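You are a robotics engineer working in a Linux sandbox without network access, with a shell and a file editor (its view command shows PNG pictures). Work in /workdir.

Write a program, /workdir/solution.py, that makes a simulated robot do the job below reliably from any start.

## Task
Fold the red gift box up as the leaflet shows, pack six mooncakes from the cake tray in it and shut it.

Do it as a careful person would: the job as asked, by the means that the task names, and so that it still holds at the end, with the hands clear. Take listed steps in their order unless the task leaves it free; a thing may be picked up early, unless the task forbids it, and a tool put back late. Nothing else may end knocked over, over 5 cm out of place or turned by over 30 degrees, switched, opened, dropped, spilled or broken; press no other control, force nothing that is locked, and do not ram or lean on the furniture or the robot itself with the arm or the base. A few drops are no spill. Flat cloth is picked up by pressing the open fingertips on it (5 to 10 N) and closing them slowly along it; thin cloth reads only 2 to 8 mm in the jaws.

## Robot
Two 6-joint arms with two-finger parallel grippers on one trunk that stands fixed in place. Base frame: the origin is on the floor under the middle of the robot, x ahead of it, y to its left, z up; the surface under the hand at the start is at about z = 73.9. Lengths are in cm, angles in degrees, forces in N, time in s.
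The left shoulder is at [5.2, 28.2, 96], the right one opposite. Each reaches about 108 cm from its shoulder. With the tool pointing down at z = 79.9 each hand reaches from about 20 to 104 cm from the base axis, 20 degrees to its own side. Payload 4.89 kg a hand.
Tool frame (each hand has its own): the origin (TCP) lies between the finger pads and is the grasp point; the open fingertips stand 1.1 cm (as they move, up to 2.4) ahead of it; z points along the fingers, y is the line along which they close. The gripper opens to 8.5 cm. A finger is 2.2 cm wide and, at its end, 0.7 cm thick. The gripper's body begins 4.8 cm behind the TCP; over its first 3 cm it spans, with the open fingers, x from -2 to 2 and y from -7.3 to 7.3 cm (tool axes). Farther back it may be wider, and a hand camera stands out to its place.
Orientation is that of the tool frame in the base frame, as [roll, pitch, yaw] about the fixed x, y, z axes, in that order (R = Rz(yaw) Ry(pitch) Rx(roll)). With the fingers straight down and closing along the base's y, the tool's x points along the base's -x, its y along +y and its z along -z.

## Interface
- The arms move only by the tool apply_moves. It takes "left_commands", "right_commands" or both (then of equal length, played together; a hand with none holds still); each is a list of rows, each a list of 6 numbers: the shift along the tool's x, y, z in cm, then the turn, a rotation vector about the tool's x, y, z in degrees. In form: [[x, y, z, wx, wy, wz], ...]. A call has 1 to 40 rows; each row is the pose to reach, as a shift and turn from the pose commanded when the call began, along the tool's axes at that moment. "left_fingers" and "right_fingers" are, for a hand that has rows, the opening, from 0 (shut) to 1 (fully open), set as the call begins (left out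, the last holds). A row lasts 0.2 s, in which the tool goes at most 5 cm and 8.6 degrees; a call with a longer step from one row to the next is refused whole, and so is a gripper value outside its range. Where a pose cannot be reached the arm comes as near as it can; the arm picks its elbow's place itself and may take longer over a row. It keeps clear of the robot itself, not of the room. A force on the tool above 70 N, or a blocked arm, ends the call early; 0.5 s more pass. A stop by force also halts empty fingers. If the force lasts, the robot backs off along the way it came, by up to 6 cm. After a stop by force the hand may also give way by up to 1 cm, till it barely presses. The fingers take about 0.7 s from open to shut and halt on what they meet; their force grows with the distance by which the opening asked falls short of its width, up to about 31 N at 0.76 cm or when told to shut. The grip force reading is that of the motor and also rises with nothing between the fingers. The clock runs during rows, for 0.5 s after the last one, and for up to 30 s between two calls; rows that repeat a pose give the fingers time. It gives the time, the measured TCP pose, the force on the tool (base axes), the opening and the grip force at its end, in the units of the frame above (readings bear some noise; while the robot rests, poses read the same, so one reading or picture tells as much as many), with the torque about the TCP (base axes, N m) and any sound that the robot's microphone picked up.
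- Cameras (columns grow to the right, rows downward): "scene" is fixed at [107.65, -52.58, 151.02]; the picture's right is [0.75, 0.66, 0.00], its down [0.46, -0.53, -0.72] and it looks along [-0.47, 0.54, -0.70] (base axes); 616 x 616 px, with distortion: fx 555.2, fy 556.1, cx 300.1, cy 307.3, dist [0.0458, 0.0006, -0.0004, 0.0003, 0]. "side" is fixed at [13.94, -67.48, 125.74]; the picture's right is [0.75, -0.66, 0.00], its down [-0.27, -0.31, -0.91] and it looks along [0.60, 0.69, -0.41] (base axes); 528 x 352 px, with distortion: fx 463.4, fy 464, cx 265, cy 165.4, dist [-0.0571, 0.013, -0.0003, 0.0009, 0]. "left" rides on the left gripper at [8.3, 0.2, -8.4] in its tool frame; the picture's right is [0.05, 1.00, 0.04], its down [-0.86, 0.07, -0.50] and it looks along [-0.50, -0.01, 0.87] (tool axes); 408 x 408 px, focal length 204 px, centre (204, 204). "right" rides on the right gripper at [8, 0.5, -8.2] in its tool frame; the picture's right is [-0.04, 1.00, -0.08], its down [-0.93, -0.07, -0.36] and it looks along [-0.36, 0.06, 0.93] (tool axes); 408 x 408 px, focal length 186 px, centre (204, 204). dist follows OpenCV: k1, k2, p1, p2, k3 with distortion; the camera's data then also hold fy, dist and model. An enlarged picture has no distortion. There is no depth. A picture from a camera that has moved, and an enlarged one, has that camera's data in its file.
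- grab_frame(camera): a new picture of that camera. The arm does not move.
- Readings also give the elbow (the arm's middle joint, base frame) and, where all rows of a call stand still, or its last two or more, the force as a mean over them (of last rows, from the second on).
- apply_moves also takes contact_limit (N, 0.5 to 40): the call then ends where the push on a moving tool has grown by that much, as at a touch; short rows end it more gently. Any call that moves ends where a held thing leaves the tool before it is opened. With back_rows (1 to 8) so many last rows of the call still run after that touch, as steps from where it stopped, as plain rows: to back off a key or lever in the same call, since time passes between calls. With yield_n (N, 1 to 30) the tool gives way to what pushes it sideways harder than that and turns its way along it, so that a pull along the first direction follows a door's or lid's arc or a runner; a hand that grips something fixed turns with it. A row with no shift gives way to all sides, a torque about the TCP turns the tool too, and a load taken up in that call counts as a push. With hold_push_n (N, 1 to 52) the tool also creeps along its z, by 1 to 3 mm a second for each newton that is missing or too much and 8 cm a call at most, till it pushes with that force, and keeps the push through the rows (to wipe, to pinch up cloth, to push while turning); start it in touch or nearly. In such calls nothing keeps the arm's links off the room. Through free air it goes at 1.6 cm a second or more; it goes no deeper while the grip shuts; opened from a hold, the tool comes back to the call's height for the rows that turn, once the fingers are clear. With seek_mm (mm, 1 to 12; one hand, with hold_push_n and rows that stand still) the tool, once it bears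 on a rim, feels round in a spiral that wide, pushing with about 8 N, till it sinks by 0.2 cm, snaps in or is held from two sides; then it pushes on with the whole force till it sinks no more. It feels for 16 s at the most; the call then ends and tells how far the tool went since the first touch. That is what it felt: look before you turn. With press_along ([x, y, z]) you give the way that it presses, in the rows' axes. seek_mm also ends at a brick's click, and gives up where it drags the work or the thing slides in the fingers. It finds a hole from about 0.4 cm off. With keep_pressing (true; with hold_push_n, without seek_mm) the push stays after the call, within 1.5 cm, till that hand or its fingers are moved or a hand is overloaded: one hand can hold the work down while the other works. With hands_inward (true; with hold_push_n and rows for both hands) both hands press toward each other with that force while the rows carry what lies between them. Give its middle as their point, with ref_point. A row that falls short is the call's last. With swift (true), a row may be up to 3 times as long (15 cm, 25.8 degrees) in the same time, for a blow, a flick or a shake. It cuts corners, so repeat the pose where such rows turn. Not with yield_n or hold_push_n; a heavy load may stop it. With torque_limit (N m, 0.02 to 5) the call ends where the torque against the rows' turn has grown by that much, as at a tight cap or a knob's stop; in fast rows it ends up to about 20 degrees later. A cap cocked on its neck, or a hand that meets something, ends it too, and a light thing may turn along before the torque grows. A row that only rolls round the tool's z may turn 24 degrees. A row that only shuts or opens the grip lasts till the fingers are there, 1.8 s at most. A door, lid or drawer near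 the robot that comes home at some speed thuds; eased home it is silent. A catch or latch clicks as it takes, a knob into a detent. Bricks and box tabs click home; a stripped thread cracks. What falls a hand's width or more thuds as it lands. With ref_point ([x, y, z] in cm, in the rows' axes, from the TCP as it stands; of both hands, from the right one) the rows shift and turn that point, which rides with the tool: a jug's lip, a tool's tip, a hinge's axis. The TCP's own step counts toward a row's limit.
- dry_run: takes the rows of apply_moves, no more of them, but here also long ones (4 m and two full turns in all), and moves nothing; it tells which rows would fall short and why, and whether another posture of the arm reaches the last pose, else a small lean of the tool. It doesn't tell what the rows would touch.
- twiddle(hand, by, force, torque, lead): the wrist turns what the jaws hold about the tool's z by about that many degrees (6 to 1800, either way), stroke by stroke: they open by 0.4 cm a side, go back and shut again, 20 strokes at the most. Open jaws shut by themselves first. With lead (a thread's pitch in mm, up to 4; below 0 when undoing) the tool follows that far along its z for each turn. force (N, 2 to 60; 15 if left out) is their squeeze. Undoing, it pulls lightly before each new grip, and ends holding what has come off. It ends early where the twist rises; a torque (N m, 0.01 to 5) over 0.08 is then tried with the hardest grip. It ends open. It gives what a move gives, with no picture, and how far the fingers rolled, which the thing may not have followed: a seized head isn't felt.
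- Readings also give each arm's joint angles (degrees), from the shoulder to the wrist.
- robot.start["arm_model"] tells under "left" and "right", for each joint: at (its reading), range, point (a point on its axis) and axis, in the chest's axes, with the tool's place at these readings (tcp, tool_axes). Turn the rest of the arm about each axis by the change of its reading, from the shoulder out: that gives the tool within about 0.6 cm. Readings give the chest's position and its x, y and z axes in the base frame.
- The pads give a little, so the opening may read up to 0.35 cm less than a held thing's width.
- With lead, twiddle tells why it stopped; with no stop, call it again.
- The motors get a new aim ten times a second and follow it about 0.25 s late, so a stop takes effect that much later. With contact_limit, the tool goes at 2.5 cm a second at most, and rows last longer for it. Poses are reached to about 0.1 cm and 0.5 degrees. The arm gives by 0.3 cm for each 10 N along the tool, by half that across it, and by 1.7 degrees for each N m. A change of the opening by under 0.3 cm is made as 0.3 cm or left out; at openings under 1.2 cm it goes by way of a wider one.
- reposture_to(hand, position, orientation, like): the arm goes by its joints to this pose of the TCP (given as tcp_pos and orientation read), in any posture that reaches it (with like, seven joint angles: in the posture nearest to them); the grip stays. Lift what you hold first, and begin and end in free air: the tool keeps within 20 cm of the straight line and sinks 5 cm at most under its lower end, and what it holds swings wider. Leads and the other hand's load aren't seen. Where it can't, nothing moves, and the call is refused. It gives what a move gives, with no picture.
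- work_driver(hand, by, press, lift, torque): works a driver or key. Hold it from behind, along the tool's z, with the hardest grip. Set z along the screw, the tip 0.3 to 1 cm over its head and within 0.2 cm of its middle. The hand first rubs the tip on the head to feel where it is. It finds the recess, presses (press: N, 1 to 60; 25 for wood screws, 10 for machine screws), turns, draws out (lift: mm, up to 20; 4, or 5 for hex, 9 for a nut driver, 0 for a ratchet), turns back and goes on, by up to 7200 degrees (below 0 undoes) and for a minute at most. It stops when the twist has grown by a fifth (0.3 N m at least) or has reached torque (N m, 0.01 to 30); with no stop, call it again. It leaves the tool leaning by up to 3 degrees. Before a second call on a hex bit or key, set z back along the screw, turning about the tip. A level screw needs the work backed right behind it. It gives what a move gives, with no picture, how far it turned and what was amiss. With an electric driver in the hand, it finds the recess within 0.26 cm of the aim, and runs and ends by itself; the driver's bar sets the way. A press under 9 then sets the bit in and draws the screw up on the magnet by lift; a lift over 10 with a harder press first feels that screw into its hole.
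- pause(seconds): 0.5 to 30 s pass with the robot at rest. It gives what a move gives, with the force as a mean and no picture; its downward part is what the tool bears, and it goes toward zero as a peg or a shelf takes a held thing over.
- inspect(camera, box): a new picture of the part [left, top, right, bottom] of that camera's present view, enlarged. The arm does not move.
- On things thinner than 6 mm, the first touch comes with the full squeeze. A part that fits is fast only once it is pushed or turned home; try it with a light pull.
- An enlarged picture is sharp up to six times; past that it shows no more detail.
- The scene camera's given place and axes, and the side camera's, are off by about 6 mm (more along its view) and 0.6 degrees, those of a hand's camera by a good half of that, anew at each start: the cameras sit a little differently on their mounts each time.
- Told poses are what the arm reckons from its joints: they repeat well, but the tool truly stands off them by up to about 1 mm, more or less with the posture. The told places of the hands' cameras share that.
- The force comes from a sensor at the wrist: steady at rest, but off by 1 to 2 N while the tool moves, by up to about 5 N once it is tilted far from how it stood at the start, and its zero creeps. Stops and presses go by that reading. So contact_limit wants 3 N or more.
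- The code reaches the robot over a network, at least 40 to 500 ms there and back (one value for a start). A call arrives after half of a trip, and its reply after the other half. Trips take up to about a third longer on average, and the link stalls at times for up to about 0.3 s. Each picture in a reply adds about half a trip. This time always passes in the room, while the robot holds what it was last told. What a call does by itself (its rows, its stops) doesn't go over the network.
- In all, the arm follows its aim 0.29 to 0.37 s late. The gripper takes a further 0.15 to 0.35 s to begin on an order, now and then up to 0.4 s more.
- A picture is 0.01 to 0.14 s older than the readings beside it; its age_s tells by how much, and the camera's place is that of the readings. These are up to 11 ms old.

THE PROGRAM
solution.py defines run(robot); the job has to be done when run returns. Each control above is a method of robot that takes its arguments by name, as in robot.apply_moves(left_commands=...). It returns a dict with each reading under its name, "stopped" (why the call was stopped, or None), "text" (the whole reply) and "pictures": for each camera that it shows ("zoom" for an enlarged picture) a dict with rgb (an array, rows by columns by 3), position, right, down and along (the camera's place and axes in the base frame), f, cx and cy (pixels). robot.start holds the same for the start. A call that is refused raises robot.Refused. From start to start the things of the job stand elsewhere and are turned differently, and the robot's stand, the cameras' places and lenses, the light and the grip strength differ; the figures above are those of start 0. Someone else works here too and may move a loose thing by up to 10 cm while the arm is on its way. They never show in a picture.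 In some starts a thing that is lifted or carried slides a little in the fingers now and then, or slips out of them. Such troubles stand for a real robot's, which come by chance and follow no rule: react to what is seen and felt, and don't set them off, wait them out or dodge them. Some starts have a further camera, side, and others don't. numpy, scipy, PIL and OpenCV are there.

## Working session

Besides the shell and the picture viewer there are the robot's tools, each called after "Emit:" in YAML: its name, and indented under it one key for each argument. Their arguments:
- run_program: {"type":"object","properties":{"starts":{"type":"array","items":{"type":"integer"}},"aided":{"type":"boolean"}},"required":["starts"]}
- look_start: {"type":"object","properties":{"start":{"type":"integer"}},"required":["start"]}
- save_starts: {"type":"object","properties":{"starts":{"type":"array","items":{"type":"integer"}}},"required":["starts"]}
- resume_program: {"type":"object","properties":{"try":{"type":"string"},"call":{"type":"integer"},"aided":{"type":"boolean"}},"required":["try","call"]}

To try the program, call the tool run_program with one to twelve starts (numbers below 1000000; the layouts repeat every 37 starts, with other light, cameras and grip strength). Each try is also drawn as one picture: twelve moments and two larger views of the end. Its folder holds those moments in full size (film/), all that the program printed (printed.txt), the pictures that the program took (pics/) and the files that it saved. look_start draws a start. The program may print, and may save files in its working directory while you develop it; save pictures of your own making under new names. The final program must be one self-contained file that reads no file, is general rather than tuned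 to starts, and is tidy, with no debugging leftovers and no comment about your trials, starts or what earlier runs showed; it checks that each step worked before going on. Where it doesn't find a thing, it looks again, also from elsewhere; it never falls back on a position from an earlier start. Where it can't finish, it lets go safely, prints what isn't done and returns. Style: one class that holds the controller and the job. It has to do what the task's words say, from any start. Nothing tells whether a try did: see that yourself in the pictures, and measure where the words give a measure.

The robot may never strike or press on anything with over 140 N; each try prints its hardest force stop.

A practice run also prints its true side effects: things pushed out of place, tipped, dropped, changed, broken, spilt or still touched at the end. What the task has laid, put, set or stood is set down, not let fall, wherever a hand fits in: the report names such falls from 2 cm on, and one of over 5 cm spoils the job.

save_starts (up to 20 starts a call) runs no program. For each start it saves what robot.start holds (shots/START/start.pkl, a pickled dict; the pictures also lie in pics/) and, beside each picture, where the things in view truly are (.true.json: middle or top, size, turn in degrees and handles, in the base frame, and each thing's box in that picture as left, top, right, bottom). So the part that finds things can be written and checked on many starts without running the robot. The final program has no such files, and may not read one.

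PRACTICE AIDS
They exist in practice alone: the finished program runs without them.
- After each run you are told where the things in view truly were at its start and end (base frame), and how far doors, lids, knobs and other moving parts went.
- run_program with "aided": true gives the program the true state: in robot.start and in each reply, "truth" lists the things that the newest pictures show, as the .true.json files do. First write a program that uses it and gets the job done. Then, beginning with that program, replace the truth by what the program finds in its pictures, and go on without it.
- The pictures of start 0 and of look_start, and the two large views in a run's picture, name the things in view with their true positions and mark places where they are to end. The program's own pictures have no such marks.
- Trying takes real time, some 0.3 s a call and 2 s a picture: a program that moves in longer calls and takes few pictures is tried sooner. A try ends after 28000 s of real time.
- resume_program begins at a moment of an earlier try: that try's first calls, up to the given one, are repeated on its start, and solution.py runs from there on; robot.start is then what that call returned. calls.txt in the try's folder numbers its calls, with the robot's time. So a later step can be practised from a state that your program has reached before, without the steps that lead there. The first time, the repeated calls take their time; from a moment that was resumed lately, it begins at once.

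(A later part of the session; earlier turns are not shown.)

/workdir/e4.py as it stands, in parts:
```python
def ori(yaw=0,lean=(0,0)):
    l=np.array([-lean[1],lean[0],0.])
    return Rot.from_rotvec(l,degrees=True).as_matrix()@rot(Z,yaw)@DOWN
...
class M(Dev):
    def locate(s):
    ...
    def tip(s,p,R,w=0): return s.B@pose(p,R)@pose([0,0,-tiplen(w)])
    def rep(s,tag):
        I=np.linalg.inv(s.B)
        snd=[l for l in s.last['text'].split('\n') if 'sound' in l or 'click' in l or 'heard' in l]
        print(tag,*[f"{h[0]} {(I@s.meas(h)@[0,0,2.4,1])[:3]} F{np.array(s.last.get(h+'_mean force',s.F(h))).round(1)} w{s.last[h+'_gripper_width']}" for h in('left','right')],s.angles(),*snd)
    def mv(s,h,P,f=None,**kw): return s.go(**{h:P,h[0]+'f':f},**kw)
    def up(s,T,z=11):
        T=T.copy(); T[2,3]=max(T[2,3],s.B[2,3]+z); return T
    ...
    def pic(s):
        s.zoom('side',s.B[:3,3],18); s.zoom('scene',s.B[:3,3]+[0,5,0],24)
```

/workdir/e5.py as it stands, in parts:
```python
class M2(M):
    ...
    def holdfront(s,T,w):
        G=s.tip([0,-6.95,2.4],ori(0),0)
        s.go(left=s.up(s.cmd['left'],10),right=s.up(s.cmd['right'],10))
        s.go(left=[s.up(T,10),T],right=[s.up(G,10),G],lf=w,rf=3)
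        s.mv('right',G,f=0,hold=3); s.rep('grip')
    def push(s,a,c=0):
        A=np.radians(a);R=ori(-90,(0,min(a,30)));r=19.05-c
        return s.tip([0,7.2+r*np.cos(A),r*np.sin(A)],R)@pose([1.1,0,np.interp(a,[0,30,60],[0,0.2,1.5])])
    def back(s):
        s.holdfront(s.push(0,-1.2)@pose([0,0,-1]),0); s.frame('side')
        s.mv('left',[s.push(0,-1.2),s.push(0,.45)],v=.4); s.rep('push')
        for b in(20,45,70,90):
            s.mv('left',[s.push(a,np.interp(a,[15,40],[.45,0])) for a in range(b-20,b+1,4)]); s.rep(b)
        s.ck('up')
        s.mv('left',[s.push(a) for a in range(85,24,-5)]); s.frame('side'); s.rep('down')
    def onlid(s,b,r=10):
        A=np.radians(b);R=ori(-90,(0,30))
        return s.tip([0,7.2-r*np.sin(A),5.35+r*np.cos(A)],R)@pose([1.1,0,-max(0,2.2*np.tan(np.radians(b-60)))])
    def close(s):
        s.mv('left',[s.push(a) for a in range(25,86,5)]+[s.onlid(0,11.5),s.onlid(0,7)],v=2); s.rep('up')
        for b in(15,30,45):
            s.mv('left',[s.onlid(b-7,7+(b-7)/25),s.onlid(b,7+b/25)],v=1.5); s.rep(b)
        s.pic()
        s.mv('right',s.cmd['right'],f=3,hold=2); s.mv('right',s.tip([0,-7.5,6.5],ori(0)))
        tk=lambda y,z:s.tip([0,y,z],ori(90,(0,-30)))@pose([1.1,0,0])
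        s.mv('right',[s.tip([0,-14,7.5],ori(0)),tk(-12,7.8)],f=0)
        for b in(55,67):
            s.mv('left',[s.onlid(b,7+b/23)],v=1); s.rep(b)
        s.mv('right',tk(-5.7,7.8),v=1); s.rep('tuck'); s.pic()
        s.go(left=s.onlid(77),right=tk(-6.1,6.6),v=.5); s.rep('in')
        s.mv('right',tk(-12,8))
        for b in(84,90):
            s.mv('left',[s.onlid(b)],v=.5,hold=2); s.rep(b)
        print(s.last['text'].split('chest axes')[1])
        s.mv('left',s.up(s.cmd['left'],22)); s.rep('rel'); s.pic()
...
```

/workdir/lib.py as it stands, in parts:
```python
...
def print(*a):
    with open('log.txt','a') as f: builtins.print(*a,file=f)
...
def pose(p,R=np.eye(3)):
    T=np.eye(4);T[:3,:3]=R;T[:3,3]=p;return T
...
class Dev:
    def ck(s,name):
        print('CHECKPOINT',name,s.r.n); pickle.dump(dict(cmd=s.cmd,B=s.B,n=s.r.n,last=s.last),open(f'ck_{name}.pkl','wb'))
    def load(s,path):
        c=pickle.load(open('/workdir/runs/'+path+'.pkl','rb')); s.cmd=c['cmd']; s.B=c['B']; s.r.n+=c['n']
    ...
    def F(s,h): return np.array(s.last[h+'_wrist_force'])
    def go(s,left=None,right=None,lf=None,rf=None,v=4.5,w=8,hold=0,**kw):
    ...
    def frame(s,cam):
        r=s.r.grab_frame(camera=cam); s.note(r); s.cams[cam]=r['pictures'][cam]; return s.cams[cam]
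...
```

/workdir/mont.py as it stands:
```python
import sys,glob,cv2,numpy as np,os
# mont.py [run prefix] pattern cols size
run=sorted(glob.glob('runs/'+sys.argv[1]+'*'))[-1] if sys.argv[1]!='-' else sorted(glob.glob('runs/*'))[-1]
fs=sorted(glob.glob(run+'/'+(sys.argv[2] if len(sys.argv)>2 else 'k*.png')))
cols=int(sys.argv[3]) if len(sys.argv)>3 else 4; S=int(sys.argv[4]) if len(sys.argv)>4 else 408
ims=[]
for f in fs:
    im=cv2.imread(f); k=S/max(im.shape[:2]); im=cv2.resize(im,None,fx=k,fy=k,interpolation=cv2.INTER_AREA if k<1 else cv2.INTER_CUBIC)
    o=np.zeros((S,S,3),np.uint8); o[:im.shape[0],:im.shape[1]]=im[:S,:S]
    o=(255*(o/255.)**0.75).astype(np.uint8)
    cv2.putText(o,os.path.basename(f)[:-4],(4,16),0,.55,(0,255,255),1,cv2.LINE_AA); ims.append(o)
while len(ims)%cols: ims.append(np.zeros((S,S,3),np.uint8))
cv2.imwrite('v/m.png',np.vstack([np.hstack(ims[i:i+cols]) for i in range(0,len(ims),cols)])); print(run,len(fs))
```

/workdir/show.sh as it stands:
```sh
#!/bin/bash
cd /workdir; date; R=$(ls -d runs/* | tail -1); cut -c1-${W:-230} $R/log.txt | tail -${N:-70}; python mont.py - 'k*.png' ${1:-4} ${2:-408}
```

```bash
cd /workdir && N=60 ./show.sh 3 500 | sed -E 's/box \[/[/; s/(fw|iw|wt|[lr]fe)=[0-9]+ ?//g'
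```

```text
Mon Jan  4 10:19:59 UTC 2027
grip l [ 0.04 28.63  0.98] F[-0.7 -0.   0.6] w0.0 r [-0.26 -6.97  1.89] F[-0.4 -0.1 -0.1] w0.65 [68.4, 5.5, 74.1] 3.0 0 llw=82 ls=89 lf=86 rlw=83 rs=89 
push l [ 0.06 27.12  0.  ] F[-0.4  4.9  0.2] w0.0 r [-0.21 -7.16  1.89] F[-0.3 -4.7  0.3] w0.65 [68.4, 5.3, 74.1] 3.0 0 llw=82 ls=89 lf=94 rlw=83 rs=89 
20 l [ 0.1  25.9   5.94] F[-1.7  0.9 -0.1] w0.0 r [-0.22 -7.09  1.89] F[-0.1 -2.9 -0.4] w0.65 [68.4, 5.4, 74.0] 3.0 0 llw=82 ls=89 l=13 lf=88 rlw=83 rs=89 
45 l [ 0.05 21.31 12.16] F[-2.   0.  -0.1] w0.0 r [-0.23 -7.01  1.87] F[-0.4 -0.9 -0.3] w0.65 [68.4, 5.5, 74.0] 3.0 0 llw=82 ls=89 l=35 lf=86 rlw=83 rs=89 
70 l [ 0.09 14.   16.08] F[-2.1 -0.5  1. ] w0.0 r [-0.23 -7.01  1.87] F[-0.6 -0.6 -0.2] w0.65 [68.4, 5.5, 74.0] 3.0 0 llw=82 ls=89 l=55 lf=86 rlw=83 rs=89 
90 l [ 0.11  7.46 17.17] F[-1.9 -1.3  0.9] w0.0 r [-0.23 -6.99  1.88] F[-0.4  0.  -0.1] w0.65 [68.4, 5.5, 74.1] 3.0 0 bw=3 lbe=92 ls=89 rbe=92 rs=89 
CHECKPOINT up 133
down l [ 0.08 25.49  7.46] F[-2.1 -1.5  0.3] w0.0 r [-0.22 -6.98  1.89] F[-0.3 -0.1  0.2] w0.65 [68.4, 5.5, 74.1] 3.0 0 llw=82 ls=89 l=13 lf=86 rlw=83 rs=89 
CHECKPOINT back 135
up l [ 0.13  8.21 11.75] F[-2.1 -1.7  0.9] w0.0 r [-0.22 -6.99  1.89] F[-0.3  0.1  0. ] w0.65 [68.4, 5.5, 74.1] 3.0 0 bw=2 lbe=92 ls=89 l=14 rbe=92 rs=89 
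15 l [ 0.14  6.24 12.09] F[-1.5 -2.   0.2] w0.0 r [-0.23 -6.98  1.88] F[-0.3  0.1 -0.3] w0.65 [68.4, 5.5, 74.1] 3.0 0 bw=2 lbe=92 ls=89 l=14 rbe=92 rs=89 
30 l [ 0.08  4.19 11.86] F[-1.7 -1.3  0.2] w0.0 r [-0.23 -6.98  1.88] F[ 0.   0.2 -0.2] w0.65 [68.4, 5.5, 74.1] 3.0 0 bw=2 lbe=92 ls=89 rbe=92 rs=89 
45 l [ 0.1   1.98 10.98] F[-2.1 -1.4  0.6] w0.0 r [-0.23 -6.98  1.89] F[-0.3 -0.1 -0.1] w0.65 [68.4, 5.5, 74.1] 3.0 0 bw=2 lbe=92 ls=89 rbe=92 rs=89 
55 l [ 0.12  0.58 10.12] F[-2.3 -1.8  0.2] w0.0 r [ -0.2  -12.9    6.77] F[-0.1 -0.1  1.1] w0.0 [68.4, 5.6, 74.0] 3.0 0 lbe=92 ls=89 rbe=92 rs=89 
67 l [ 0.11 -0.76  8.87] F[-1.9 -2.4  0.3] w0.0 r [ -0.2  -12.9    6.77] F[-0.1 -0.1  1.3] w0.0 [68.4, 5.6, 74.0] 3.0 0 lbe=92 ls=89 rbe=92 rs=89 
tuck l [ 0.11 -0.75  8.87] F[-2.  -2.4  0.1] w0.0 r [-0.22 -6.58  6.78] F[ 0.1 -0.2  0.7] w0.0 [68.4, 5.6, 74.0] 3.0 0 bw=2 lbe=92 ls=89 rbe=92 rs=89 
in l [ 0.15 -1.18  7.6 ] F[-1.6 -2.1  0.4] w0.0 r [-0.22 -7.08  5.54] F[-0.1 -0.1  0.8] w0.0 [68.4, 5.6, 74.0] 3.0 0 bw=2 lbe=92 ls=89 rbe=92 rs=89 
84 l [ 0.17 -1.2   6.65] F[-1.7 -1.8  0.5] w0.0 r [ -0.2 -12.9   7. ] F[-0.2 -0.1  0.6] w0.0 [68.4, 5.6, 74.0] 3.0 0 bw=2 lbe=92 ls=89 rbe=92 rs=89 
90 l [ 0.1  -1.09  5.86] F[-2.1 -1.7  0.3] w0.0 r [ -0.21 -12.9    6.99] F[-0.2 -0.   0.6] w0.0 [68.4, 5.6, 74.0] 3.0 0 bw=2 lbe=92 ls=89 rbe=92 rs=89 
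: [[1.0, 0.0, 0.0], [0.0, 1.0, 0.0], [0.0, 0.0, 1.0]]
rel l [ 0.12 -1.1  19.86] F[-2.9 -1.8  0.4] w0.0 r [ -0.21 -12.9    6.99] F[-0.2  0.   0.5] w0.0 [68.4, 5.6, 74.0] 3.0 0 bw=2 lbe=92 ls=89 rbe=92 rs=89 
locate (68.41+5.6j) 3.0 [68.4, 5.6, 74.0] 3.0 0 lbe=92 ls=89 rbe=92 rs=89 
runs/017_start0 6
```

View /workdir/v/m.png

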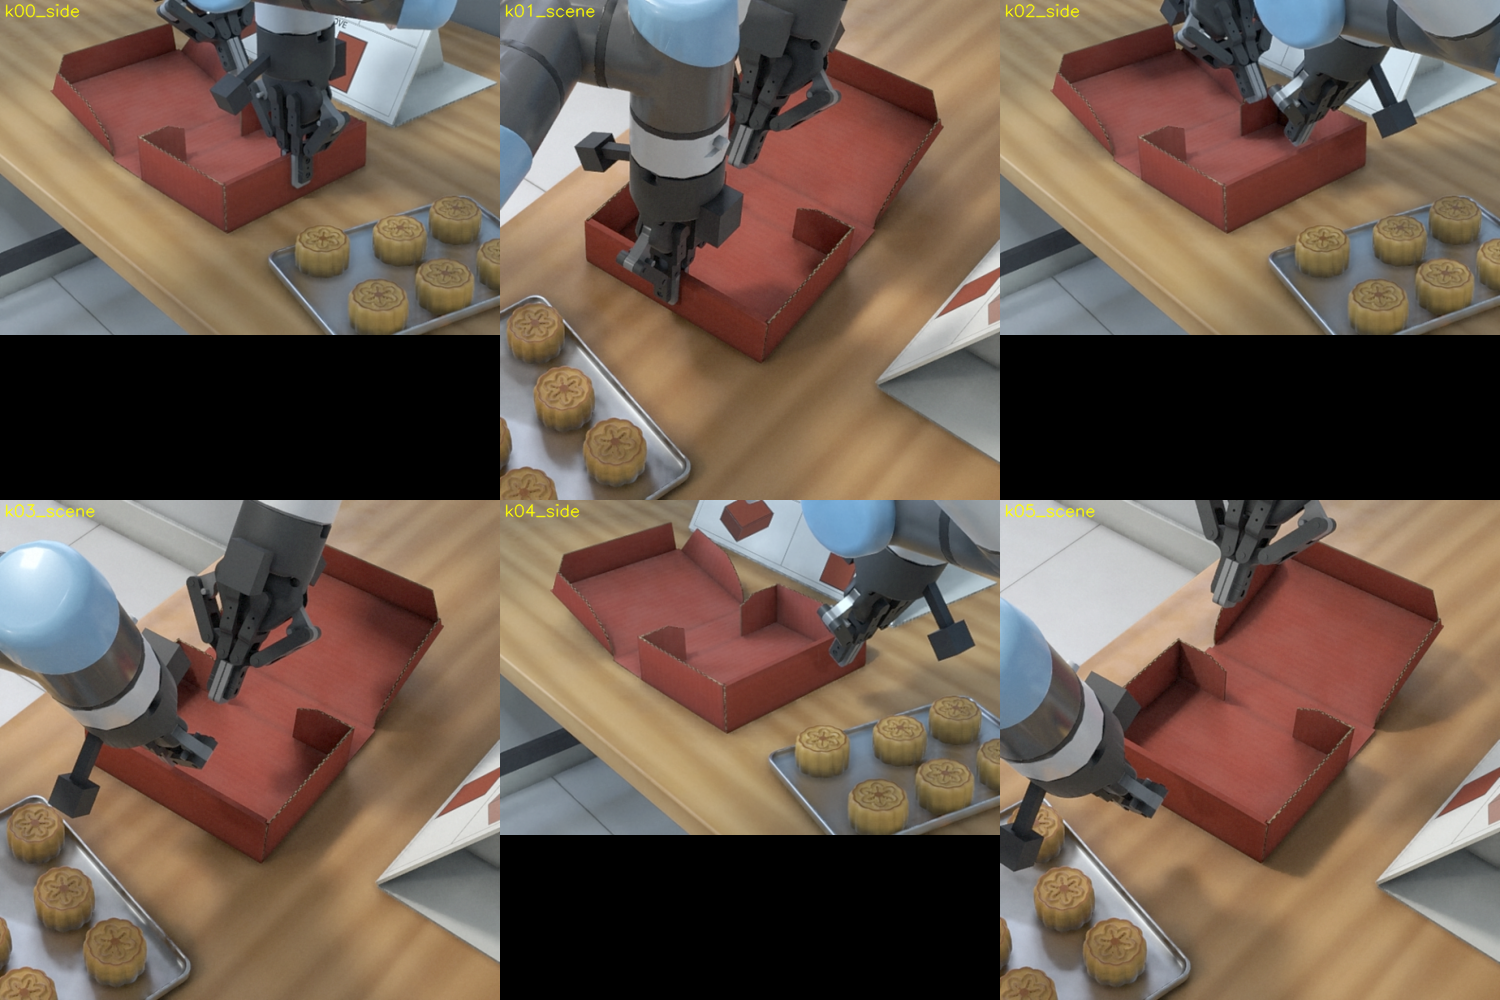

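```bash
cd /workdir && python - <<'E'
s=open('e5.py').read()
a=s.index("    def back(s):"); b=s.index("    def onlid")
s=s[:a]+'''    def back(s):
        def at(a):
            A=np.radians(a);b=min(a*.5-4,8);Bb=np.radians(b)
            return s.tip([0,7.2+18.97*np.cos(A)-2*np.sin(Bb),18.97*np.sin(A)+2*np.cos(Bb)],ori(0,(0,-b)))
        s.holdfront(at(0),3)
        s.mv('left',at(0),f=0,hold=3); s.rep('pinch')
        s.mv('left',[at(a) for a in range(5,96,5)]); s.frame('scene'); s.rep('lift')
        s.mv('left',[at(a) for a in range(90,34,-5)]); s.rep('down')
        s.mv('left',s.cmd['left'],f=5,hold=3); s.mv('left',s.cmd['left']@pose([0,0,-5]));  s.rep('rel'); s.frame('left'); s.rep('rel')
        s.mv('left',[s.tip([0,33,18],ori(-90)),s.push(15,-4),s.push(18)],f=0); s.rep('under')
'''+s[b:]
s=s.replace("s.onlid(0,11.5),s.onlid(0,7)],v=2); s.rep('up')","s.onlid(0,11.5)],v=2); s.frame('scene'); s.rep('up'); s.mv('left',s.onlid(0,3.5),v=2); s.rep('low')")
s=s.replace("[s.onlid(b-7,7+(b-7)/25),s.onlid(b,7+b/25)]","[s.onlid(b-7,3.5+(b-7)/25),s.onlid(b,3.5+b/25)]").replace("s.onlid(b,7+b/23)","s.onlid(b,5.3+(b-45)/5)").replace("R=ori(-90,(0,30))","R=ori(-90,(0,35))").replace("b-60","b-55").replace("min(a,30)","min(a+15,35)")
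open('e5.py','w').write(s)
E
cat lib.py e4.py e5.py > solution.py
```

```text
(no output)
```

Emit:
resume_program:
  try: "016_start0"
  call: 124
  aided: true

```text
start 0: the program ran to its end; ended at 300 s after 36 calls; force stops 0; side effects: mc box lid is still touched; picture: runs/018_start0/film.png
truly, at the start (base frame, cm): red gift box middle [67.4, 15.2, 74.0], turned 3.0 degrees; mooncake middle [66.9, -23.0, 75.7], turned -58.0 degrees; red gift box inside top [67.4, 15.3, 74.1], turned 3.0 degrees; mooncake middle [73.3, -24.4, 75.7], turned -155.0 degrees; mooncake middle [62.5, -12.3, 75.7], turned 74.0 degrees; mooncake middle [60.5, -21.4, 75.7], turned 23.0 degrees; mooncake middle [75.4, -16.6, 75.7], turned -60.0 degrees; mooncake middle [69.0, -15.6, 75.7], turned 54.0 degrees; red gift box back wall middle [67.0, 25.0, 74.0], turned to -0.0 degrees (shut 90.0, open 0.0); red gift box right back ear middle [79.1, 25.5, 74.0], turned to 0.0 degrees (shut 90.0, open 0.0); red gift box lid middle [66.5, 34.4, 74.0], turned to 0.0 degrees (shut 90.0, open 0.0); red gift box right lid wing middle [77.7, 35.3, 74.0], turned to 0.0 degrees (shut 90.0, open 0.0); red gift box right side middle [79.6, 15.8, 74.0], turned to 0.0 degrees (shut 90.0, open 0.0); gift box leaflet middle [95.3, 24.3, 87.2], turned -89.0 degrees; red gift box left back ear middle [54.8, 24.4, 74.0], turned to 0.0 degrees (shut 90.0, open 0.0); red gift box left lid wing middle [55.3, 34.3, 74.0], turned to 0.0 degrees (shut 90.0, open 0.0)
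truly, at the end (base frame, cm): red gift box middle [68.5, -3.1, 75.7], turned -12.0 degrees; mooncake middle [66.8, -23.2, 75.7], turned -57.0 degrees; red gift box inside top [68.6, -3.0, 75.8], turned -12.0 degrees; mooncake middle [73.2, -24.5, 75.7], turned -154.0 degrees; mooncake middle [62.3, -12.5, 75.7], turned 75.0 degrees; mooncake middle [60.4, -21.7, 75.7], turned 24.0 degrees; mooncake middle [75.3, -16.7, 75.7], turned -59.0 degrees; mooncake middle [68.9, -15.7, 75.7], turned 55.0 degrees; red gift box lid flap middle [69.6, 1.7, 97.7], turned to 32.1 degrees (shut 90.0, open 0.0); red gift box wall top middle [66.9, -11.0, 79.2], turned to 86.1 degrees (shut 90.0, open 0.0); red gift box inner wall middle [67.1, -10.1, 76.8], turned to 93.1 degrees (shut 90.0, open 0.0); red gift box front wall middle [67.0, -10.6, 76.6], turned to 89.5 degrees (shut 90.0, open 0.0); red gift box lid middle [70.0, 3.8, 89.2], turned to 17.0 degrees (shut 90.0, open 0.0); red gift box right front ear middle [73.6, -11.8, 76.6], turned to 89.6 degrees (shut 90.0, open 0.0); red gift box right side middle [77.9, -5.7, 78.2], turned to 89.0 degrees (shut 90.0, open 0.0); red gift box left lid wing middle [60.3, 3.8, 89.3], turned to 81.5 degrees (shut 90.0, open 0.0)
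truly, parts that move: red gift box back wall turns from 90 (shut) to 0 (open) degrees: -0 at the start, -0 to 91.5 on the way, 90.5 at the end; red gift box right back ear turns from 90 (shut) to 0 (open) degrees: 0 at the start, 0 to 134.2 on the way, 91.6 at the end; red gift box lid turns from 90 (shut) to 0 (open) degrees: 0 at the start, -0.1 to 36.2 on the way, 17 at the end; red gift box right lid wing turns from 90 (shut) to 0 (open) degrees: 0 at the start, 0 to 82.7 on the way, 82.7 at the end; red gift box right side turns from 90 (shut) to 0 (open) degrees: 0 at the start, 0 to 89.2 on the way, 89 at the end; red gift box left back ear turns from 90 (shut) to 0 (open) degrees: 0 at the start, 0 to 132.8 on the way, 91.9 at the end; red gift box left lid wing turns from 90 (shut) to 0 (open) degrees: 0 at the start, 0 to 81.7 on the way, 81.5 at the end; red gift box lid flap turns from 90 (shut) to 0 (open) degrees: 85.9 at the start, 0.9 to 85.9 on the way, 32.1 at the end
```

```bash
cd /workdir && N=60 ./show.sh 3 500 | sed -E 's/box \[/[/; s/(fw|iw|wt|[lr]fe)=[0-9]+ ?//g'
```

```text
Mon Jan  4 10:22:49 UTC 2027
grip l [ 0.   26.39  1.98] F[-0.2 -0.4  0.6] w2.99 r [-0.27 -6.95  1.91] F[-0.5 -0.1 -0.2] w0.65 [68.4, 5.5, 74.1] 3.0 0 llw=82 ls=89 lf=86 rlw=83 rs=89 
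pinch l [-0.   26.34  1.98] F[ 0.1 -1.7  0.5] w0.2 r [-0.27 -6.91  1.89] F[-0.4  1.3 -0.3] w0.65 [68.4, 5.6, 74.1] 3.0 0 llw=82 ls=89 lf=86 rlw=83 rs=89 
lift l [ 0.05  5.29 20.83] F[-0.5  1.  -0.4] w0.2 r [-0.24 -6.97  1.9 ] F[ 0.6 -0.5 -0.5] w0.65 [68.4, 5.5, 74.1] 3.0 0 bw=89 ls=89 l=8 lf=1 rlw=83 rs=89 
down l [ 0.07 22.46 12.9 ] F[ 0.3 -0.5  0.4] w0.2 r [-0.28 -6.95  1.93] F[-0.4 -0.2 -0.1] w0.65 [68.4, 5.5, 74.1] 3.0 0 llw=82 ls=89 l=1 lf=63 rlw=83 rs=89 
rel l [ 0.06 21.81 17.78] F[ 0.3 -0.6 -0.7] w5.03 r [-0.26 -6.95  1.92] F[-0.6  0.2 -0.1] w0.65 [68.4, 5.5, 74.1] 3.0 0 lbe=92 ls=89 lf=49 rbe=92 rs=89 
rel l [ 0.06 21.81 17.78] F[ 0.3 -0.6 -0.7] w5.03 r [-0.26 -6.95  1.92] F[-0.6  0.2 -0.1] w0.65 [68.4, 5.5, 74.1] 3.0 0 lbe=92 ls=89 lf=49 rbe=92 rs=89 
under l [ 0.03 26.25  5.14] F[-2.1 -2.3  0.3] w0.0 r [-0.26 -6.94  1.91] F[-0.1  0.1  0.2] w0.65 [68.4, 5.5, 74.1] 3.0 0 llw=82 ls=89 lf=49 rlw=83 rs=89 
CHECKPOINT back 135
up l [ 0.07  8.19 16.22] F[-2.  -1.5  0.6] w0.0 r [-0.26 -6.96  1.9 ] F[-0.3 -0.5  0.1] w0.65 [68.4, 5.5, 74.1] 3.0 0 llw=82 ls=89 l=7 lf=49 rlw=83 rs=89 
low l [0.1  8.21 8.21] F[-2.3 -1.7  1. ] w0.0 r [-0.26 -6.97  1.89] F[ 0.1 -0.9  0.1] w0.65 [68.4, 5.5, 74.1] 3.0 0 bw=88 lbe=92 llw=82 l=6 rbe=92 rlw=83 
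15 l [0.1  7.19 8.62] F[-3.   1.1 -0.8] w0.0 r [-0.25 -6.99  1.9 ] F[ 0.4 -1.9  0.2] w0.65 [68.4, 5.5, 74.2] 3.0 1 bw=90 lbe=92 llw=82 l=12 rbe=92 rlw=83 
30 l [0.14 6.05 8.76] F[-3.3  6.   0.6] w0.0 r [-0.22 -7.13  1.88] F[ 0.1 -7.1  0. ] w0.65 [68.4, 5.4, 74.1] 3.0 1 bw=91 lbe=93 llw=82 l=24 rbe=93 rlw=83 heard: click, click
   OFF left [1.1 0.9]
45 l [0.31 5.39 8.62] F[-3.6 23.8  3.6] w0.0 r [-0.14 -7.67  1.84] F[  1.8 -24.8   2.9] w0.65 [68.6, 4.8, 74.1] 3.0 0 bw=91 lbe=131 llw=82 l=25 rbe=130 rlw=83 
55 l [0.11 2.22 8.85] F[-1.7 -1.3 -0.1] w0.0 r [ -0.22 -12.92   6.77] F[-0.3 -0.1  0.9] w0.0 [69.1, -1.0, 74.1] 1.0 0 bw=79 lbe=92 llw=82 l=17 lf=32 
67 l [ 0.13 -0.45  8.83] F[-1.6 -0.6  0.4] w0.0 r [ -0.22 -12.93   6.77] F[-0.2 -0.1  0.9] w0.0 [69.2, -1.1, 74.2] 0.0 1 bw=90 lbe=92 llw=82 l=24 rbe=92 
tuck l [ 0.14 -0.41  8.82] F[-1.4  0.2  0.1] w0.0 r [-0.22 -6.63  6.73] F[-0.4 -0.7  1.2] w0.0 [69.1, -1.5, 74.1] -1.0 1 bw=90 lbe=92 llw=82 l=20 lf=31 
in l [ 0.14 -1.02  7.66] F[-1.8 -1.9  1. ] w0.0 r [-0.19 -7.05  5.54] F[-0.2  0.   1. ] w0.0 [68.5, -3.2, 74.0] -12.0 0 bw=88 lbe=92 llw=82 l=20 rbe=92 
84 l [ 0.15 -1.03  6.75] F[-2.2 -2.   1.9] w0.0 r [ -0.19 -12.89   7.  ] F[-0.  -0.2  0.8] w0.0 [68.5, -3.2, 74.0] -12.0 0 bw=90 lbe=92 llw=82 l=20 
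90 l [ 0.1  -0.91  5.97] F[-2.1 -1.2  2.3] w0.0 r [ -0.19 -12.89   7.01] F[ 0.  -0.2  0.8] w0.0 [68.5, -3.2, 74.0] -12.0 0 bw=90 lbe=92 l=23 rbe=92 
: [[1.0, 0.0, 0.0], [0.0, 1.0, 0.0], [0.0, 0.0, 1.0]]
rel l [ 0.12 -0.93 20.  ] F[-2.4 -2.2  0.1] w0.0 r [ -0.19 -12.88   7.  ] F[-0.2  0.   1. ] w0.0 [68.5, -3.1, 75.7] -12.0 13 llw=82 l=17 lf=32 rs=89 
locate (68.54-3.05j) -12.1 [68.5, -3.1, 75.7] -12.0 13 llw=82 l=17 lf=32 rs=89 
runs/018_start0 6
```

View /workdir/v/m.png

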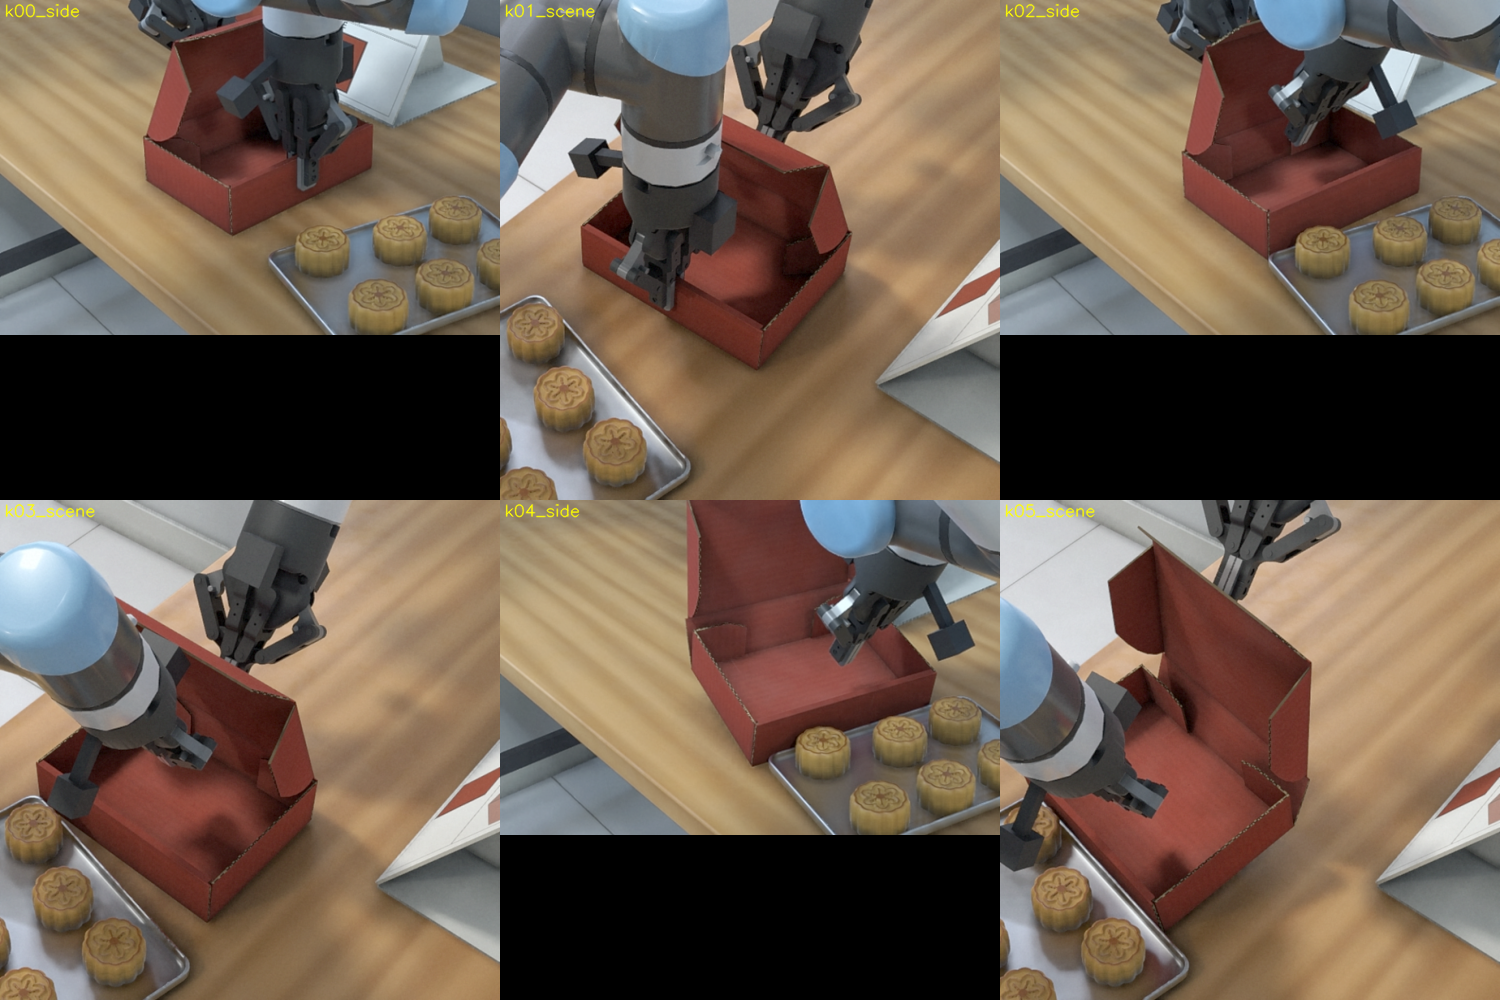

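```bash
cd /workdir && cat > e6.py <<'E'
class M3(M2):
    def pack(s):
        s.mv('right',s.cmd['right'],f=3,hold=2); s.mv('right',s.up(s.cmd['right'],13)); s.locate()
        cakes=list(s.cakes); print([(c['centre'],c['size']) for c in cakes])
        slots=[(x,y) for y in(3,-2.7) for x in(-5.7,0,5.7)]
        for i,(c,sl) in enumerate(zip(cakes,slots)):
            d=c['size'][0]; foot=c['centre'][2]-c['size'][2]/2
            at=lambda z:pose([*c['centre'][:2],foot+z+2.15],ori(32))
            s.mv('right',[at(9),at(.9)],f=d+1.2)
            for w in np.arange(d+.2,d-.9,-.1):
                s.mv('right',at(.9),f=w,hold=1); F=s.last['right_finger_force']
                print(f"  {w:.2f} {s.last['right_gripper_width']} {F} {s.F('right')}")
                if F>(3,4,5,6,3,3)[i]: break
                s.mv('right',at(.9),f=w+.5)
            s.mv('right',at(8),v=2,hold=2); print('lift',s.last['right_mean force'],s.last['right_finger_force'])
            to=lambda z:s.B@pose([*sl,z+2.15],ori(45))
            s.mv('right',[to(8),to(1.15)],v=3,hold=2); print('down',s.last['right_mean force'],s.last['right_finger_force'])
            s.mv('right',to(1.15),f=w+.8,hold=2); s.mv('right',to(9)); print('free',s.F('right'))
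        s.mv('right',s.tip([0,-14,8],ori(90,(0,-40))),f=0); s.locate(); s.pic()
def run(robot):
    d=s=M3(robot); d.load('018_start0/ck_back')
    d.pack(); d.ck('pack')
E
cat lib.py e4.py e5.py e6.py > solution.py
```

```text
(no output)
```

Emit:
resume_program:
  try: "018_start0"
  call: 135
  aided: true

```text
start 0: the program ran to its end; ended at 477 s after 124 calls; force stops 0; side effects: none; picture: runs/019_start0/film.png
truly, at the start (base frame, cm): red gift box middle [67.4, 15.2, 74.0], turned 3.0 degrees; mooncake middle [66.9, -23.0, 75.7], turned -58.0 degrees; red gift box inside top [67.4, 15.3, 74.1], turned 3.0 degrees; mooncake middle [73.3, -24.4, 75.7], turned -155.0 degrees; mooncake middle [62.5, -12.3, 75.7], turned 74.0 degrees; mooncake middle [60.5, -21.4, 75.7], turned 23.0 degrees; mooncake middle [75.4, -16.6, 75.7], turned -60.0 degrees; mooncake middle [69.0, -15.6, 75.7], turned 54.0 degrees; red gift box back wall middle [67.0, 25.0, 74.0], turned to -0.0 degrees (shut 90.0, open 0.0); red gift box right back ear middle [79.1, 25.5, 74.0], turned to 0.0 degrees (shut 90.0, open 0.0); red gift box lid middle [66.5, 34.4, 74.0], turned to 0.0 degrees (shut 90.0, open 0.0); red gift box right lid wing middle [77.7, 35.3, 74.0], turned to 0.0 degrees (shut 90.0, open 0.0); red gift box right side middle [79.6, 15.8, 74.0], turned to 0.0 degrees (shut 90.0, open 0.0); gift box leaflet middle [95.3, 24.3, 87.2], turned -89.0 degrees; red gift box left back ear middle [54.8, 24.4, 74.0], turned to 0.0 degrees (shut 90.0, open 0.0); red gift box left lid wing middle [55.3, 34.3, 74.0], turned to 0.0 degrees (shut 90.0, open 0.0)
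truly, at the end (base frame, cm): red gift box middle [68.4, 5.6, 74.0], turned 3.0 degrees; mooncake middle [62.6, 8.4, 75.5], turned -42.0 degrees; red gift box inside top [68.4, 5.7, 74.1], turned 3.0 degrees; mooncake middle [68.2, 8.6, 75.5], turned -139.0 degrees; mooncake middle [73.9, 8.9, 75.5], turned 91.0 degrees; mooncake middle [62.8, 2.6, 75.5], turned 39.0 degrees; mooncake middle [68.5, 2.9, 75.5], turned -45.0 degrees; mooncake middle [74.3, 3.3, 75.5], turned 70.0 degrees; red gift box lid flap middle [67.1, 29.5, 85.7], turned to 48.7 degrees (shut 90.0, open 0.0); red gift box wall top middle [68.8, -1.4, 79.3], turned to 87.3 degrees (shut 90.0, open 0.0); red gift box lid middle [67.5, 23.2, 80.1], turned to -0.3 degrees (shut 90.0, open 0.0); red gift box front wall middle [68.8, -1.6, 76.7], turned to 89.5 degrees (shut 90.0, open 0.0); cake tray middle [68.2, -18.2, 74.5], turned -103.0 degrees; red gift box right lid wing middle [77.0, 23.0, 82.0], turned to 82.7 degrees (shut 90.0, open 0.0); red gift box left lid wing middle [58.0, 22.0, 82.0], turned to 81.7 degrees (shut 90.0, open 0.0); red gift box back wall middle [67.9, 15.0, 75.4], turned to 30.3 degrees (shut 90.0, open 0.0)
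truly, parts that move: red gift box back wall turns from 90 (shut) to 0 (open) degrees: -0 at the start, -0 to 88.7 on the way, 30.3 at the end; red gift box right back ear turns from 90 (shut) to 0 (open) degrees: 0 at the start, 0 to 91.6 on the way, 91.5 at the end; red gift box lid turns from 90 (shut) to 0 (open) degrees: 0 at the start, -0.3 to 8.5 on the way, -0.3 at the end; red gift box right lid wing turns from 90 (shut) to 0 (open) degrees: 0 at the start, 0 to 82.7 on the way, 82.7 at the end; red gift box right side turns from 90 (shut) to 0 (open) degrees: 0 at the start, 0 to 89.2 on the way, 89.1 at the end; red gift box left back ear turns from 90 (shut) to 0 (open) degrees: 0 at the start, 0 to 91.6 on the way, 91.5 at the end; red gift box left lid wing turns from 90 (shut) to 0 (open) degrees: 0 at the start, 0 to 81.7 on the way, 81.7 at the end; red gift box lid flap turns from 90 (shut) to 0 (open) degrees: 85.9 at the start, 0.9 to 85.9 on the way, 48.7 at the end
```

```bash
cd /workdir && W=400 N=80 ./show.sh 2 616
```

```text
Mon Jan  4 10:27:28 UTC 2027
locate (68.41+5.6j) 3.0 box [68.4, 5.6, 74.0] 3.0 0 fw=90 llw=82 ls=89 lf=49 rlw=83 rs=89 wt=87
[([66.9, -23.0, 75.7], [4.9, 4.9, 2.7]), ([73.3, -24.4, 75.7], [4.9, 4.9, 2.7]), ([62.5, -12.3, 75.7], [4.9, 4.9, 2.7]), ([60.5, -21.4, 75.7], [4.9, 4.9, 2.7]), ([75.4, -16.6, 75.7], [4.9, 4.9, 2.7]), ([69.0, -15.6, 75.7], [4.9, 4.9, 2.7])]
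  5.10 5.12 0.1 [-0.3  0.2 -0.1]
  5.00 5.03 0.1 [-0.3  0.1  0. ]
  4.90 4.91 0.1 [-0.3  0.  -0.1]
  4.80 4.88 0.5 [-0.2  0.2  0.2]
   STOP stopped in row 2 (right hand): the held thing left the tool; the commanded pose is now the measured one
  4.70 4.76 0.5 [ 0.  -0.8  1.7]
  4.60 4.67 2.2 [-0.5 -0.1 -0.3]
   STOP stopped in row 2 (right hand): the held thing left the tool; the commanded pose is now the measured one
  4.50 4.67 4.7 [-0.7 -0.3 -0.3]
lift [-0.56, -0.41, -0.9] 2.5
down [-0.17, -0.01, -0.73] 3.0
free [ 0.1 -0.2 -0.3]
  5.10 5.12 0.1 [-0.5 -0.1  0. ]
  5.00 5.03 0.1 [-0.6 -0.1 -0.1]
  4.90 4.91 0.1 [-0.4 -0.2 -0.2]
  4.80 4.85 0.0 [-0.6 -0.1 -0.1]
   STOP stopped in row 2 (right hand): the held thing left the tool; the commanded pose is now the measured one
  4.70 5.08 0.1 [-0.5 -0.1  0.2]
  4.60 4.67 2.0 [-0.7 -0.1  0.4]
  4.50 4.64 3.6 [-0.5 -0.3  0.7]
  4.40 4.61 5.0 [-0.5 -0.2  0.8]
lift [-0.72, -0.21, -0.86] 5.1
down [-0.23, -0.21, -0.64] 4.9
free [-0.6 -0.4 -0.3]
  5.10 5.17 0.1 [-0.7 -0.4  0. ]
  5.00 5.03 0.1 [-0.5 -0.3 -0.3]
  4.90 4.96 0.0 [-0.6 -0.4 -0.3]
  4.80 4.85 0.0 [-0.5 -0.2 -0.2]
  4.70 4.76 0.4 [-0.3 -0.1  0.1]
  4.60 4.67 2.7 [-0.2 -0.5  0.2]
  4.50 4.64 4.1 [-0.5 -0.5 -0.1]
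  4.40 4.61 4.8 [-0.4 -0.5  0.7]
  4.30 4.56 6.6 [-0.6 -0.4  0.2]
lift [-0.62, -0.2, -0.68] 6.5
down [-0.34, -0.27, -0.89] 6.3
free [-0.4 -0.5 -0.6]
  5.10 5.12 0.1 [-0.1 -0.5  0. ]
  5.00 5.0 0.1 [ 0.  -0.5  0.2]
  4.90 4.91 0.0 [ 0.  -0.5  0.2]
  4.80 4.85 0.2 [ 0.  -0.6  0. ]
  4.70 4.76 1.3 [ 0.  -0.6  0.3]
  4.60 4.67 4.7 [-0.4 -0.6  0.8]
  4.50 4.67 3.6 [ 0.  -0.6  0.8]
  4.40 4.64 4.7 [-0.3 -0.3  0.7]
  4.30 4.61 7.8 [ 0.  -0.6  1.8]
lift [-0.7, -0.39, -0.96] 7.0
down [-0.15, -0.13, -0.86] 7.2
free [-0.6 -0.3 -0.7]
  5.10 5.17 0.0 [-0.7 -0.4 -0.2]
  5.00 5.03 0.0 [-0.5 -0.3 -0.1]
  4.90 4.96 0.0 [-0.5 -0.6  0. ]
  4.80 4.88 0.2 [-0.5 -0.4  0. ]
   STOP stopped in row 2 (right hand): the held thing left the tool; the commanded pose is now the measured one
  4.70 4.73 0.1 [-0.3 -0.4 -0.3]
  4.60 4.67 1.5 [-0.3 -0.5  0.1]
  4.50 4.56 4.4 [-0.3 -0.5  0.6]
lift [-0.54, -0.13, -1.06] 4.3
down [-0.2, -0.03, -1.2] 4.4
free [-0.1  0.  -0.6]
  5.10 5.12 0.1 [-0.5 -0.3 -0.3]
  5.00 5.03 0.1 [-0.3 -0.2 -0.3]
  4.90 4.91 0.1 [-0.3 -0.3 -0.2]
  4.80 4.85 0.1 [-0.4 -0.4 -0.3]
  4.70 4.79 0.8 [-0.3 -0.1 -0.3]
  4.60 4.73 3.3 [-0.3 -0.2  0.2]
lift [-0.58, -0.4, -1.01] 3.1
down [-0.38, -0.17, -0.89] 3.6
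free [-0.5 -0.5 -0.6]
locate (68.4+5.6j) 3.1 box [68.4, 5.6, 74.0] 3.0 0 bw=30 fw=90 llw=82 lf=49 rlw=83 wt=87
CHECKPOINT pack 259
runs/019_start0 2
```

View /workdir/v/m.png

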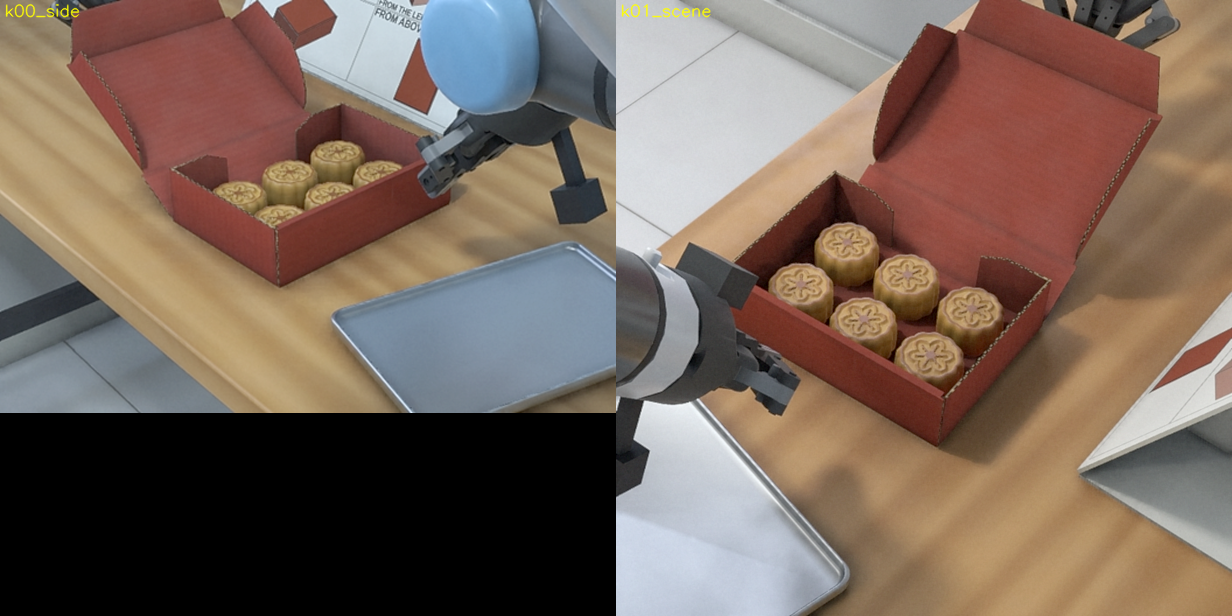

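```bash
cd /workdir && cat > e7.py <<'E'
class M4(M3):
    def close(s):
        tk=lambda y,z,l=35:s.tip([0,y,z],ori(90,(0,-l)))@pose([1.1,0,0])
        s.mv('right',[tk(-9,3.8),tk(-7.35,3.8)],v=1); s.rep('brace')
        s.mv('left',[s.push(a) for a in range(25,86,5)]+[s.onlid(0,11.5)],v=2); s.frame('scene'); s.rep('up'); s.mv('left',s.onlid(0,4.5),v=2); s.rep('low')
        r=lambda b:np.interp(b,[0,45,70,90],[4.5,6.5,9,10])
        for b in(15,30,40,50):
            s.mv('left',[s.onlid(b-5,r(b-5)),s.onlid(b,r(b))],v=1.5); s.rep(b)
        s.pic()
        s.mv('right',[tk(-12,6),tk(-12,12)]); s.rep('away')
        s.mv('left',[s.onlid(b,r(b)) for b in(56,62)],v=1); s.rep(62)
        def fl(b,g,rad=3):
            b,g=np.radians([b,g]); return tk(7.2-13.77*np.sin(b)-rad*np.sin(g)-.08,5.2+13.77*np.cos(b)-rad*np.cos(g))
        s.mv('right',[fl(62,g) for g in range(90,-1,-10)],v=1); s.rep('tuck'); s.pic()
        s.go(left=[s.onlid(b,r(b)) for b in(67,72,77)],right=[fl(b,-3,q) for b,q in((67,3),(72,2.6),(77,1.9))],v=.5); s.rep('in')
        s.mv('right',tk(-13,8)); s.rep('away')
        for b in(84,90):
            s.mv('left',[s.onlid(b,r(b))],v=.5,hold=2); s.rep(b)
        s.mv('left',s.up(s.cmd['left'],15)); s.rep('rel'); s.pic()
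        s.last=s.r.pause(seconds=5); s.locate()
def run(robot):
    d=s=M4(robot); d.load('019_start0/ck_pack')
    d.close()
E
cat lib.py e4.py e5.py e6.py e7.py > solution.py
```

```text
(no output)
```

Emit:
resume_program:
  try: "019_start0"
  call: 259
  aided: true

```text
start 0: the program ran to its end; ended at 513 s after 25 calls; force stops 0; side effects: mc box lid is still touched; picture: runs/020_start0/film.png
truly, at the start (base frame, cm): red gift box middle [67.4, 15.2, 74.0], turned 3.0 degrees; mooncake middle [66.9, -23.0, 75.7], turned -58.0 degrees; red gift box inside top [67.4, 15.3, 74.1], turned 3.0 degrees; mooncake middle [73.3, -24.4, 75.7], turned -155.0 degrees; mooncake middle [62.5, -12.3, 75.7], turned 74.0 degrees; mooncake middle [60.5, -21.4, 75.7], turned 23.0 degrees; mooncake middle [75.4, -16.6, 75.7], turned -60.0 degrees; mooncake middle [69.0, -15.6, 75.7], turned 54.0 degrees; red gift box back wall middle [67.0, 25.0, 74.0], turned to -0.0 degrees (shut 90.0, open 0.0); red gift box right back ear middle [79.1, 25.5, 74.0], turned to 0.0 degrees (shut 90.0, open 0.0); red gift box lid middle [66.5, 34.4, 74.0], turned to 0.0 degrees (shut 90.0, open 0.0); red gift box right lid wing middle [77.7, 35.3, 74.0], turned to 0.0 degrees (shut 90.0, open 0.0); red gift box right side middle [79.6, 15.8, 74.0], turned to 0.0 degrees (shut 90.0, open 0.0); gift box leaflet middle [95.3, 24.3, 87.2], turned -89.0 degrees; red gift box left back ear middle [54.8, 24.4, 74.0], turned to 0.0 degrees (shut 90.0, open 0.0); red gift box left lid wing middle [55.3, 34.3, 74.0], turned to 0.0 degrees (shut 90.0, open 0.0)
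truly, at the end (base frame, cm): red gift box middle [68.8, -2.2, 74.0], turned 1.0 degrees; mooncake middle [63.2, 1.8, 75.5], turned -44.0 degrees; red gift box inside top [68.8, -2.1, 74.1], turned 1.0 degrees; mooncake middle [68.8, 2.4, 75.5], turned -141.0 degrees; mooncake middle [74.4, 2.1, 75.5], turned 92.0 degrees; mooncake middle [63.1, -3.0, 75.5], turned 36.0 degrees; mooncake middle [68.8, -2.9, 75.5], turned -47.0 degrees; mooncake middle [74.6, -2.8, 75.5], turned 68.0 degrees; red gift box lid middle [68.7, 4.1, 85.8], turned to 24.3 degrees (shut 90.0, open 0.0); red gift box wall top middle [69.0, -9.2, 79.3], turned to 87.3 degrees (shut 90.0, open 0.0); red gift box front wall middle [69.0, -9.4, 76.7], turned to 89.5 degrees (shut 90.0, open 0.0); red gift box lid flap middle [68.7, 0.3, 93.4], turned to 49.1 degrees (shut 90.0, open 0.0); red gift box right front ear middle [75.7, -9.0, 76.7], turned to 89.6 degrees (shut 90.0, open 0.0); red gift box left lid wing middle [59.1, 1.9, 85.6], turned to 78.8 degrees (shut 90.0, open 0.0); red gift box right lid wing middle [78.2, 2.3, 85.6], turned to 82.8 degrees (shut 90.0, open 0.0); red gift box back wall middle [68.6, 5.5, 76.6], turned to 80.7 degrees (shut 90.0, open 0.0)
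truly, parts that move: red gift box back wall turns from 90 (shut) to 0 (open) degrees: -0 at the start, -0 to 91 on the way, 80.7 at the end; red gift box right back ear turns from 90 (shut) to 0 (open) degrees: 0 at the start, 0 to 107.7 on the way, 94.7 at the end; red gift box lid turns from 90 (shut) to 0 (open) degrees: 0 at the start, -0.3 to 37 on the way, 24.3 at the end; red gift box right lid wing turns from 90 (shut) to 0 (open) degrees: 0 at the start, 0 to 83.1 on the way, 82.8 at the end; red gift box right side turns from 90 (shut) to 0 (open) degrees: 0 at the start, 0 to 89.1 on the way, 89.1 at the end; red gift box left back ear turns from 90 (shut) to 0 (open) degrees: 0 at the start, 0 to 107.2 on the way, 95 at the end; red gift box left lid wing turns from 90 (shut) to 0 (open) degrees: 0 at the start, 0 to 81.7 on the way, 78.8 at the end; red gift box wall top turns from 90 (shut) to 0 (open) degrees: 87 at the start, 87 to 87.3 on the way, 87.3 at the end
```

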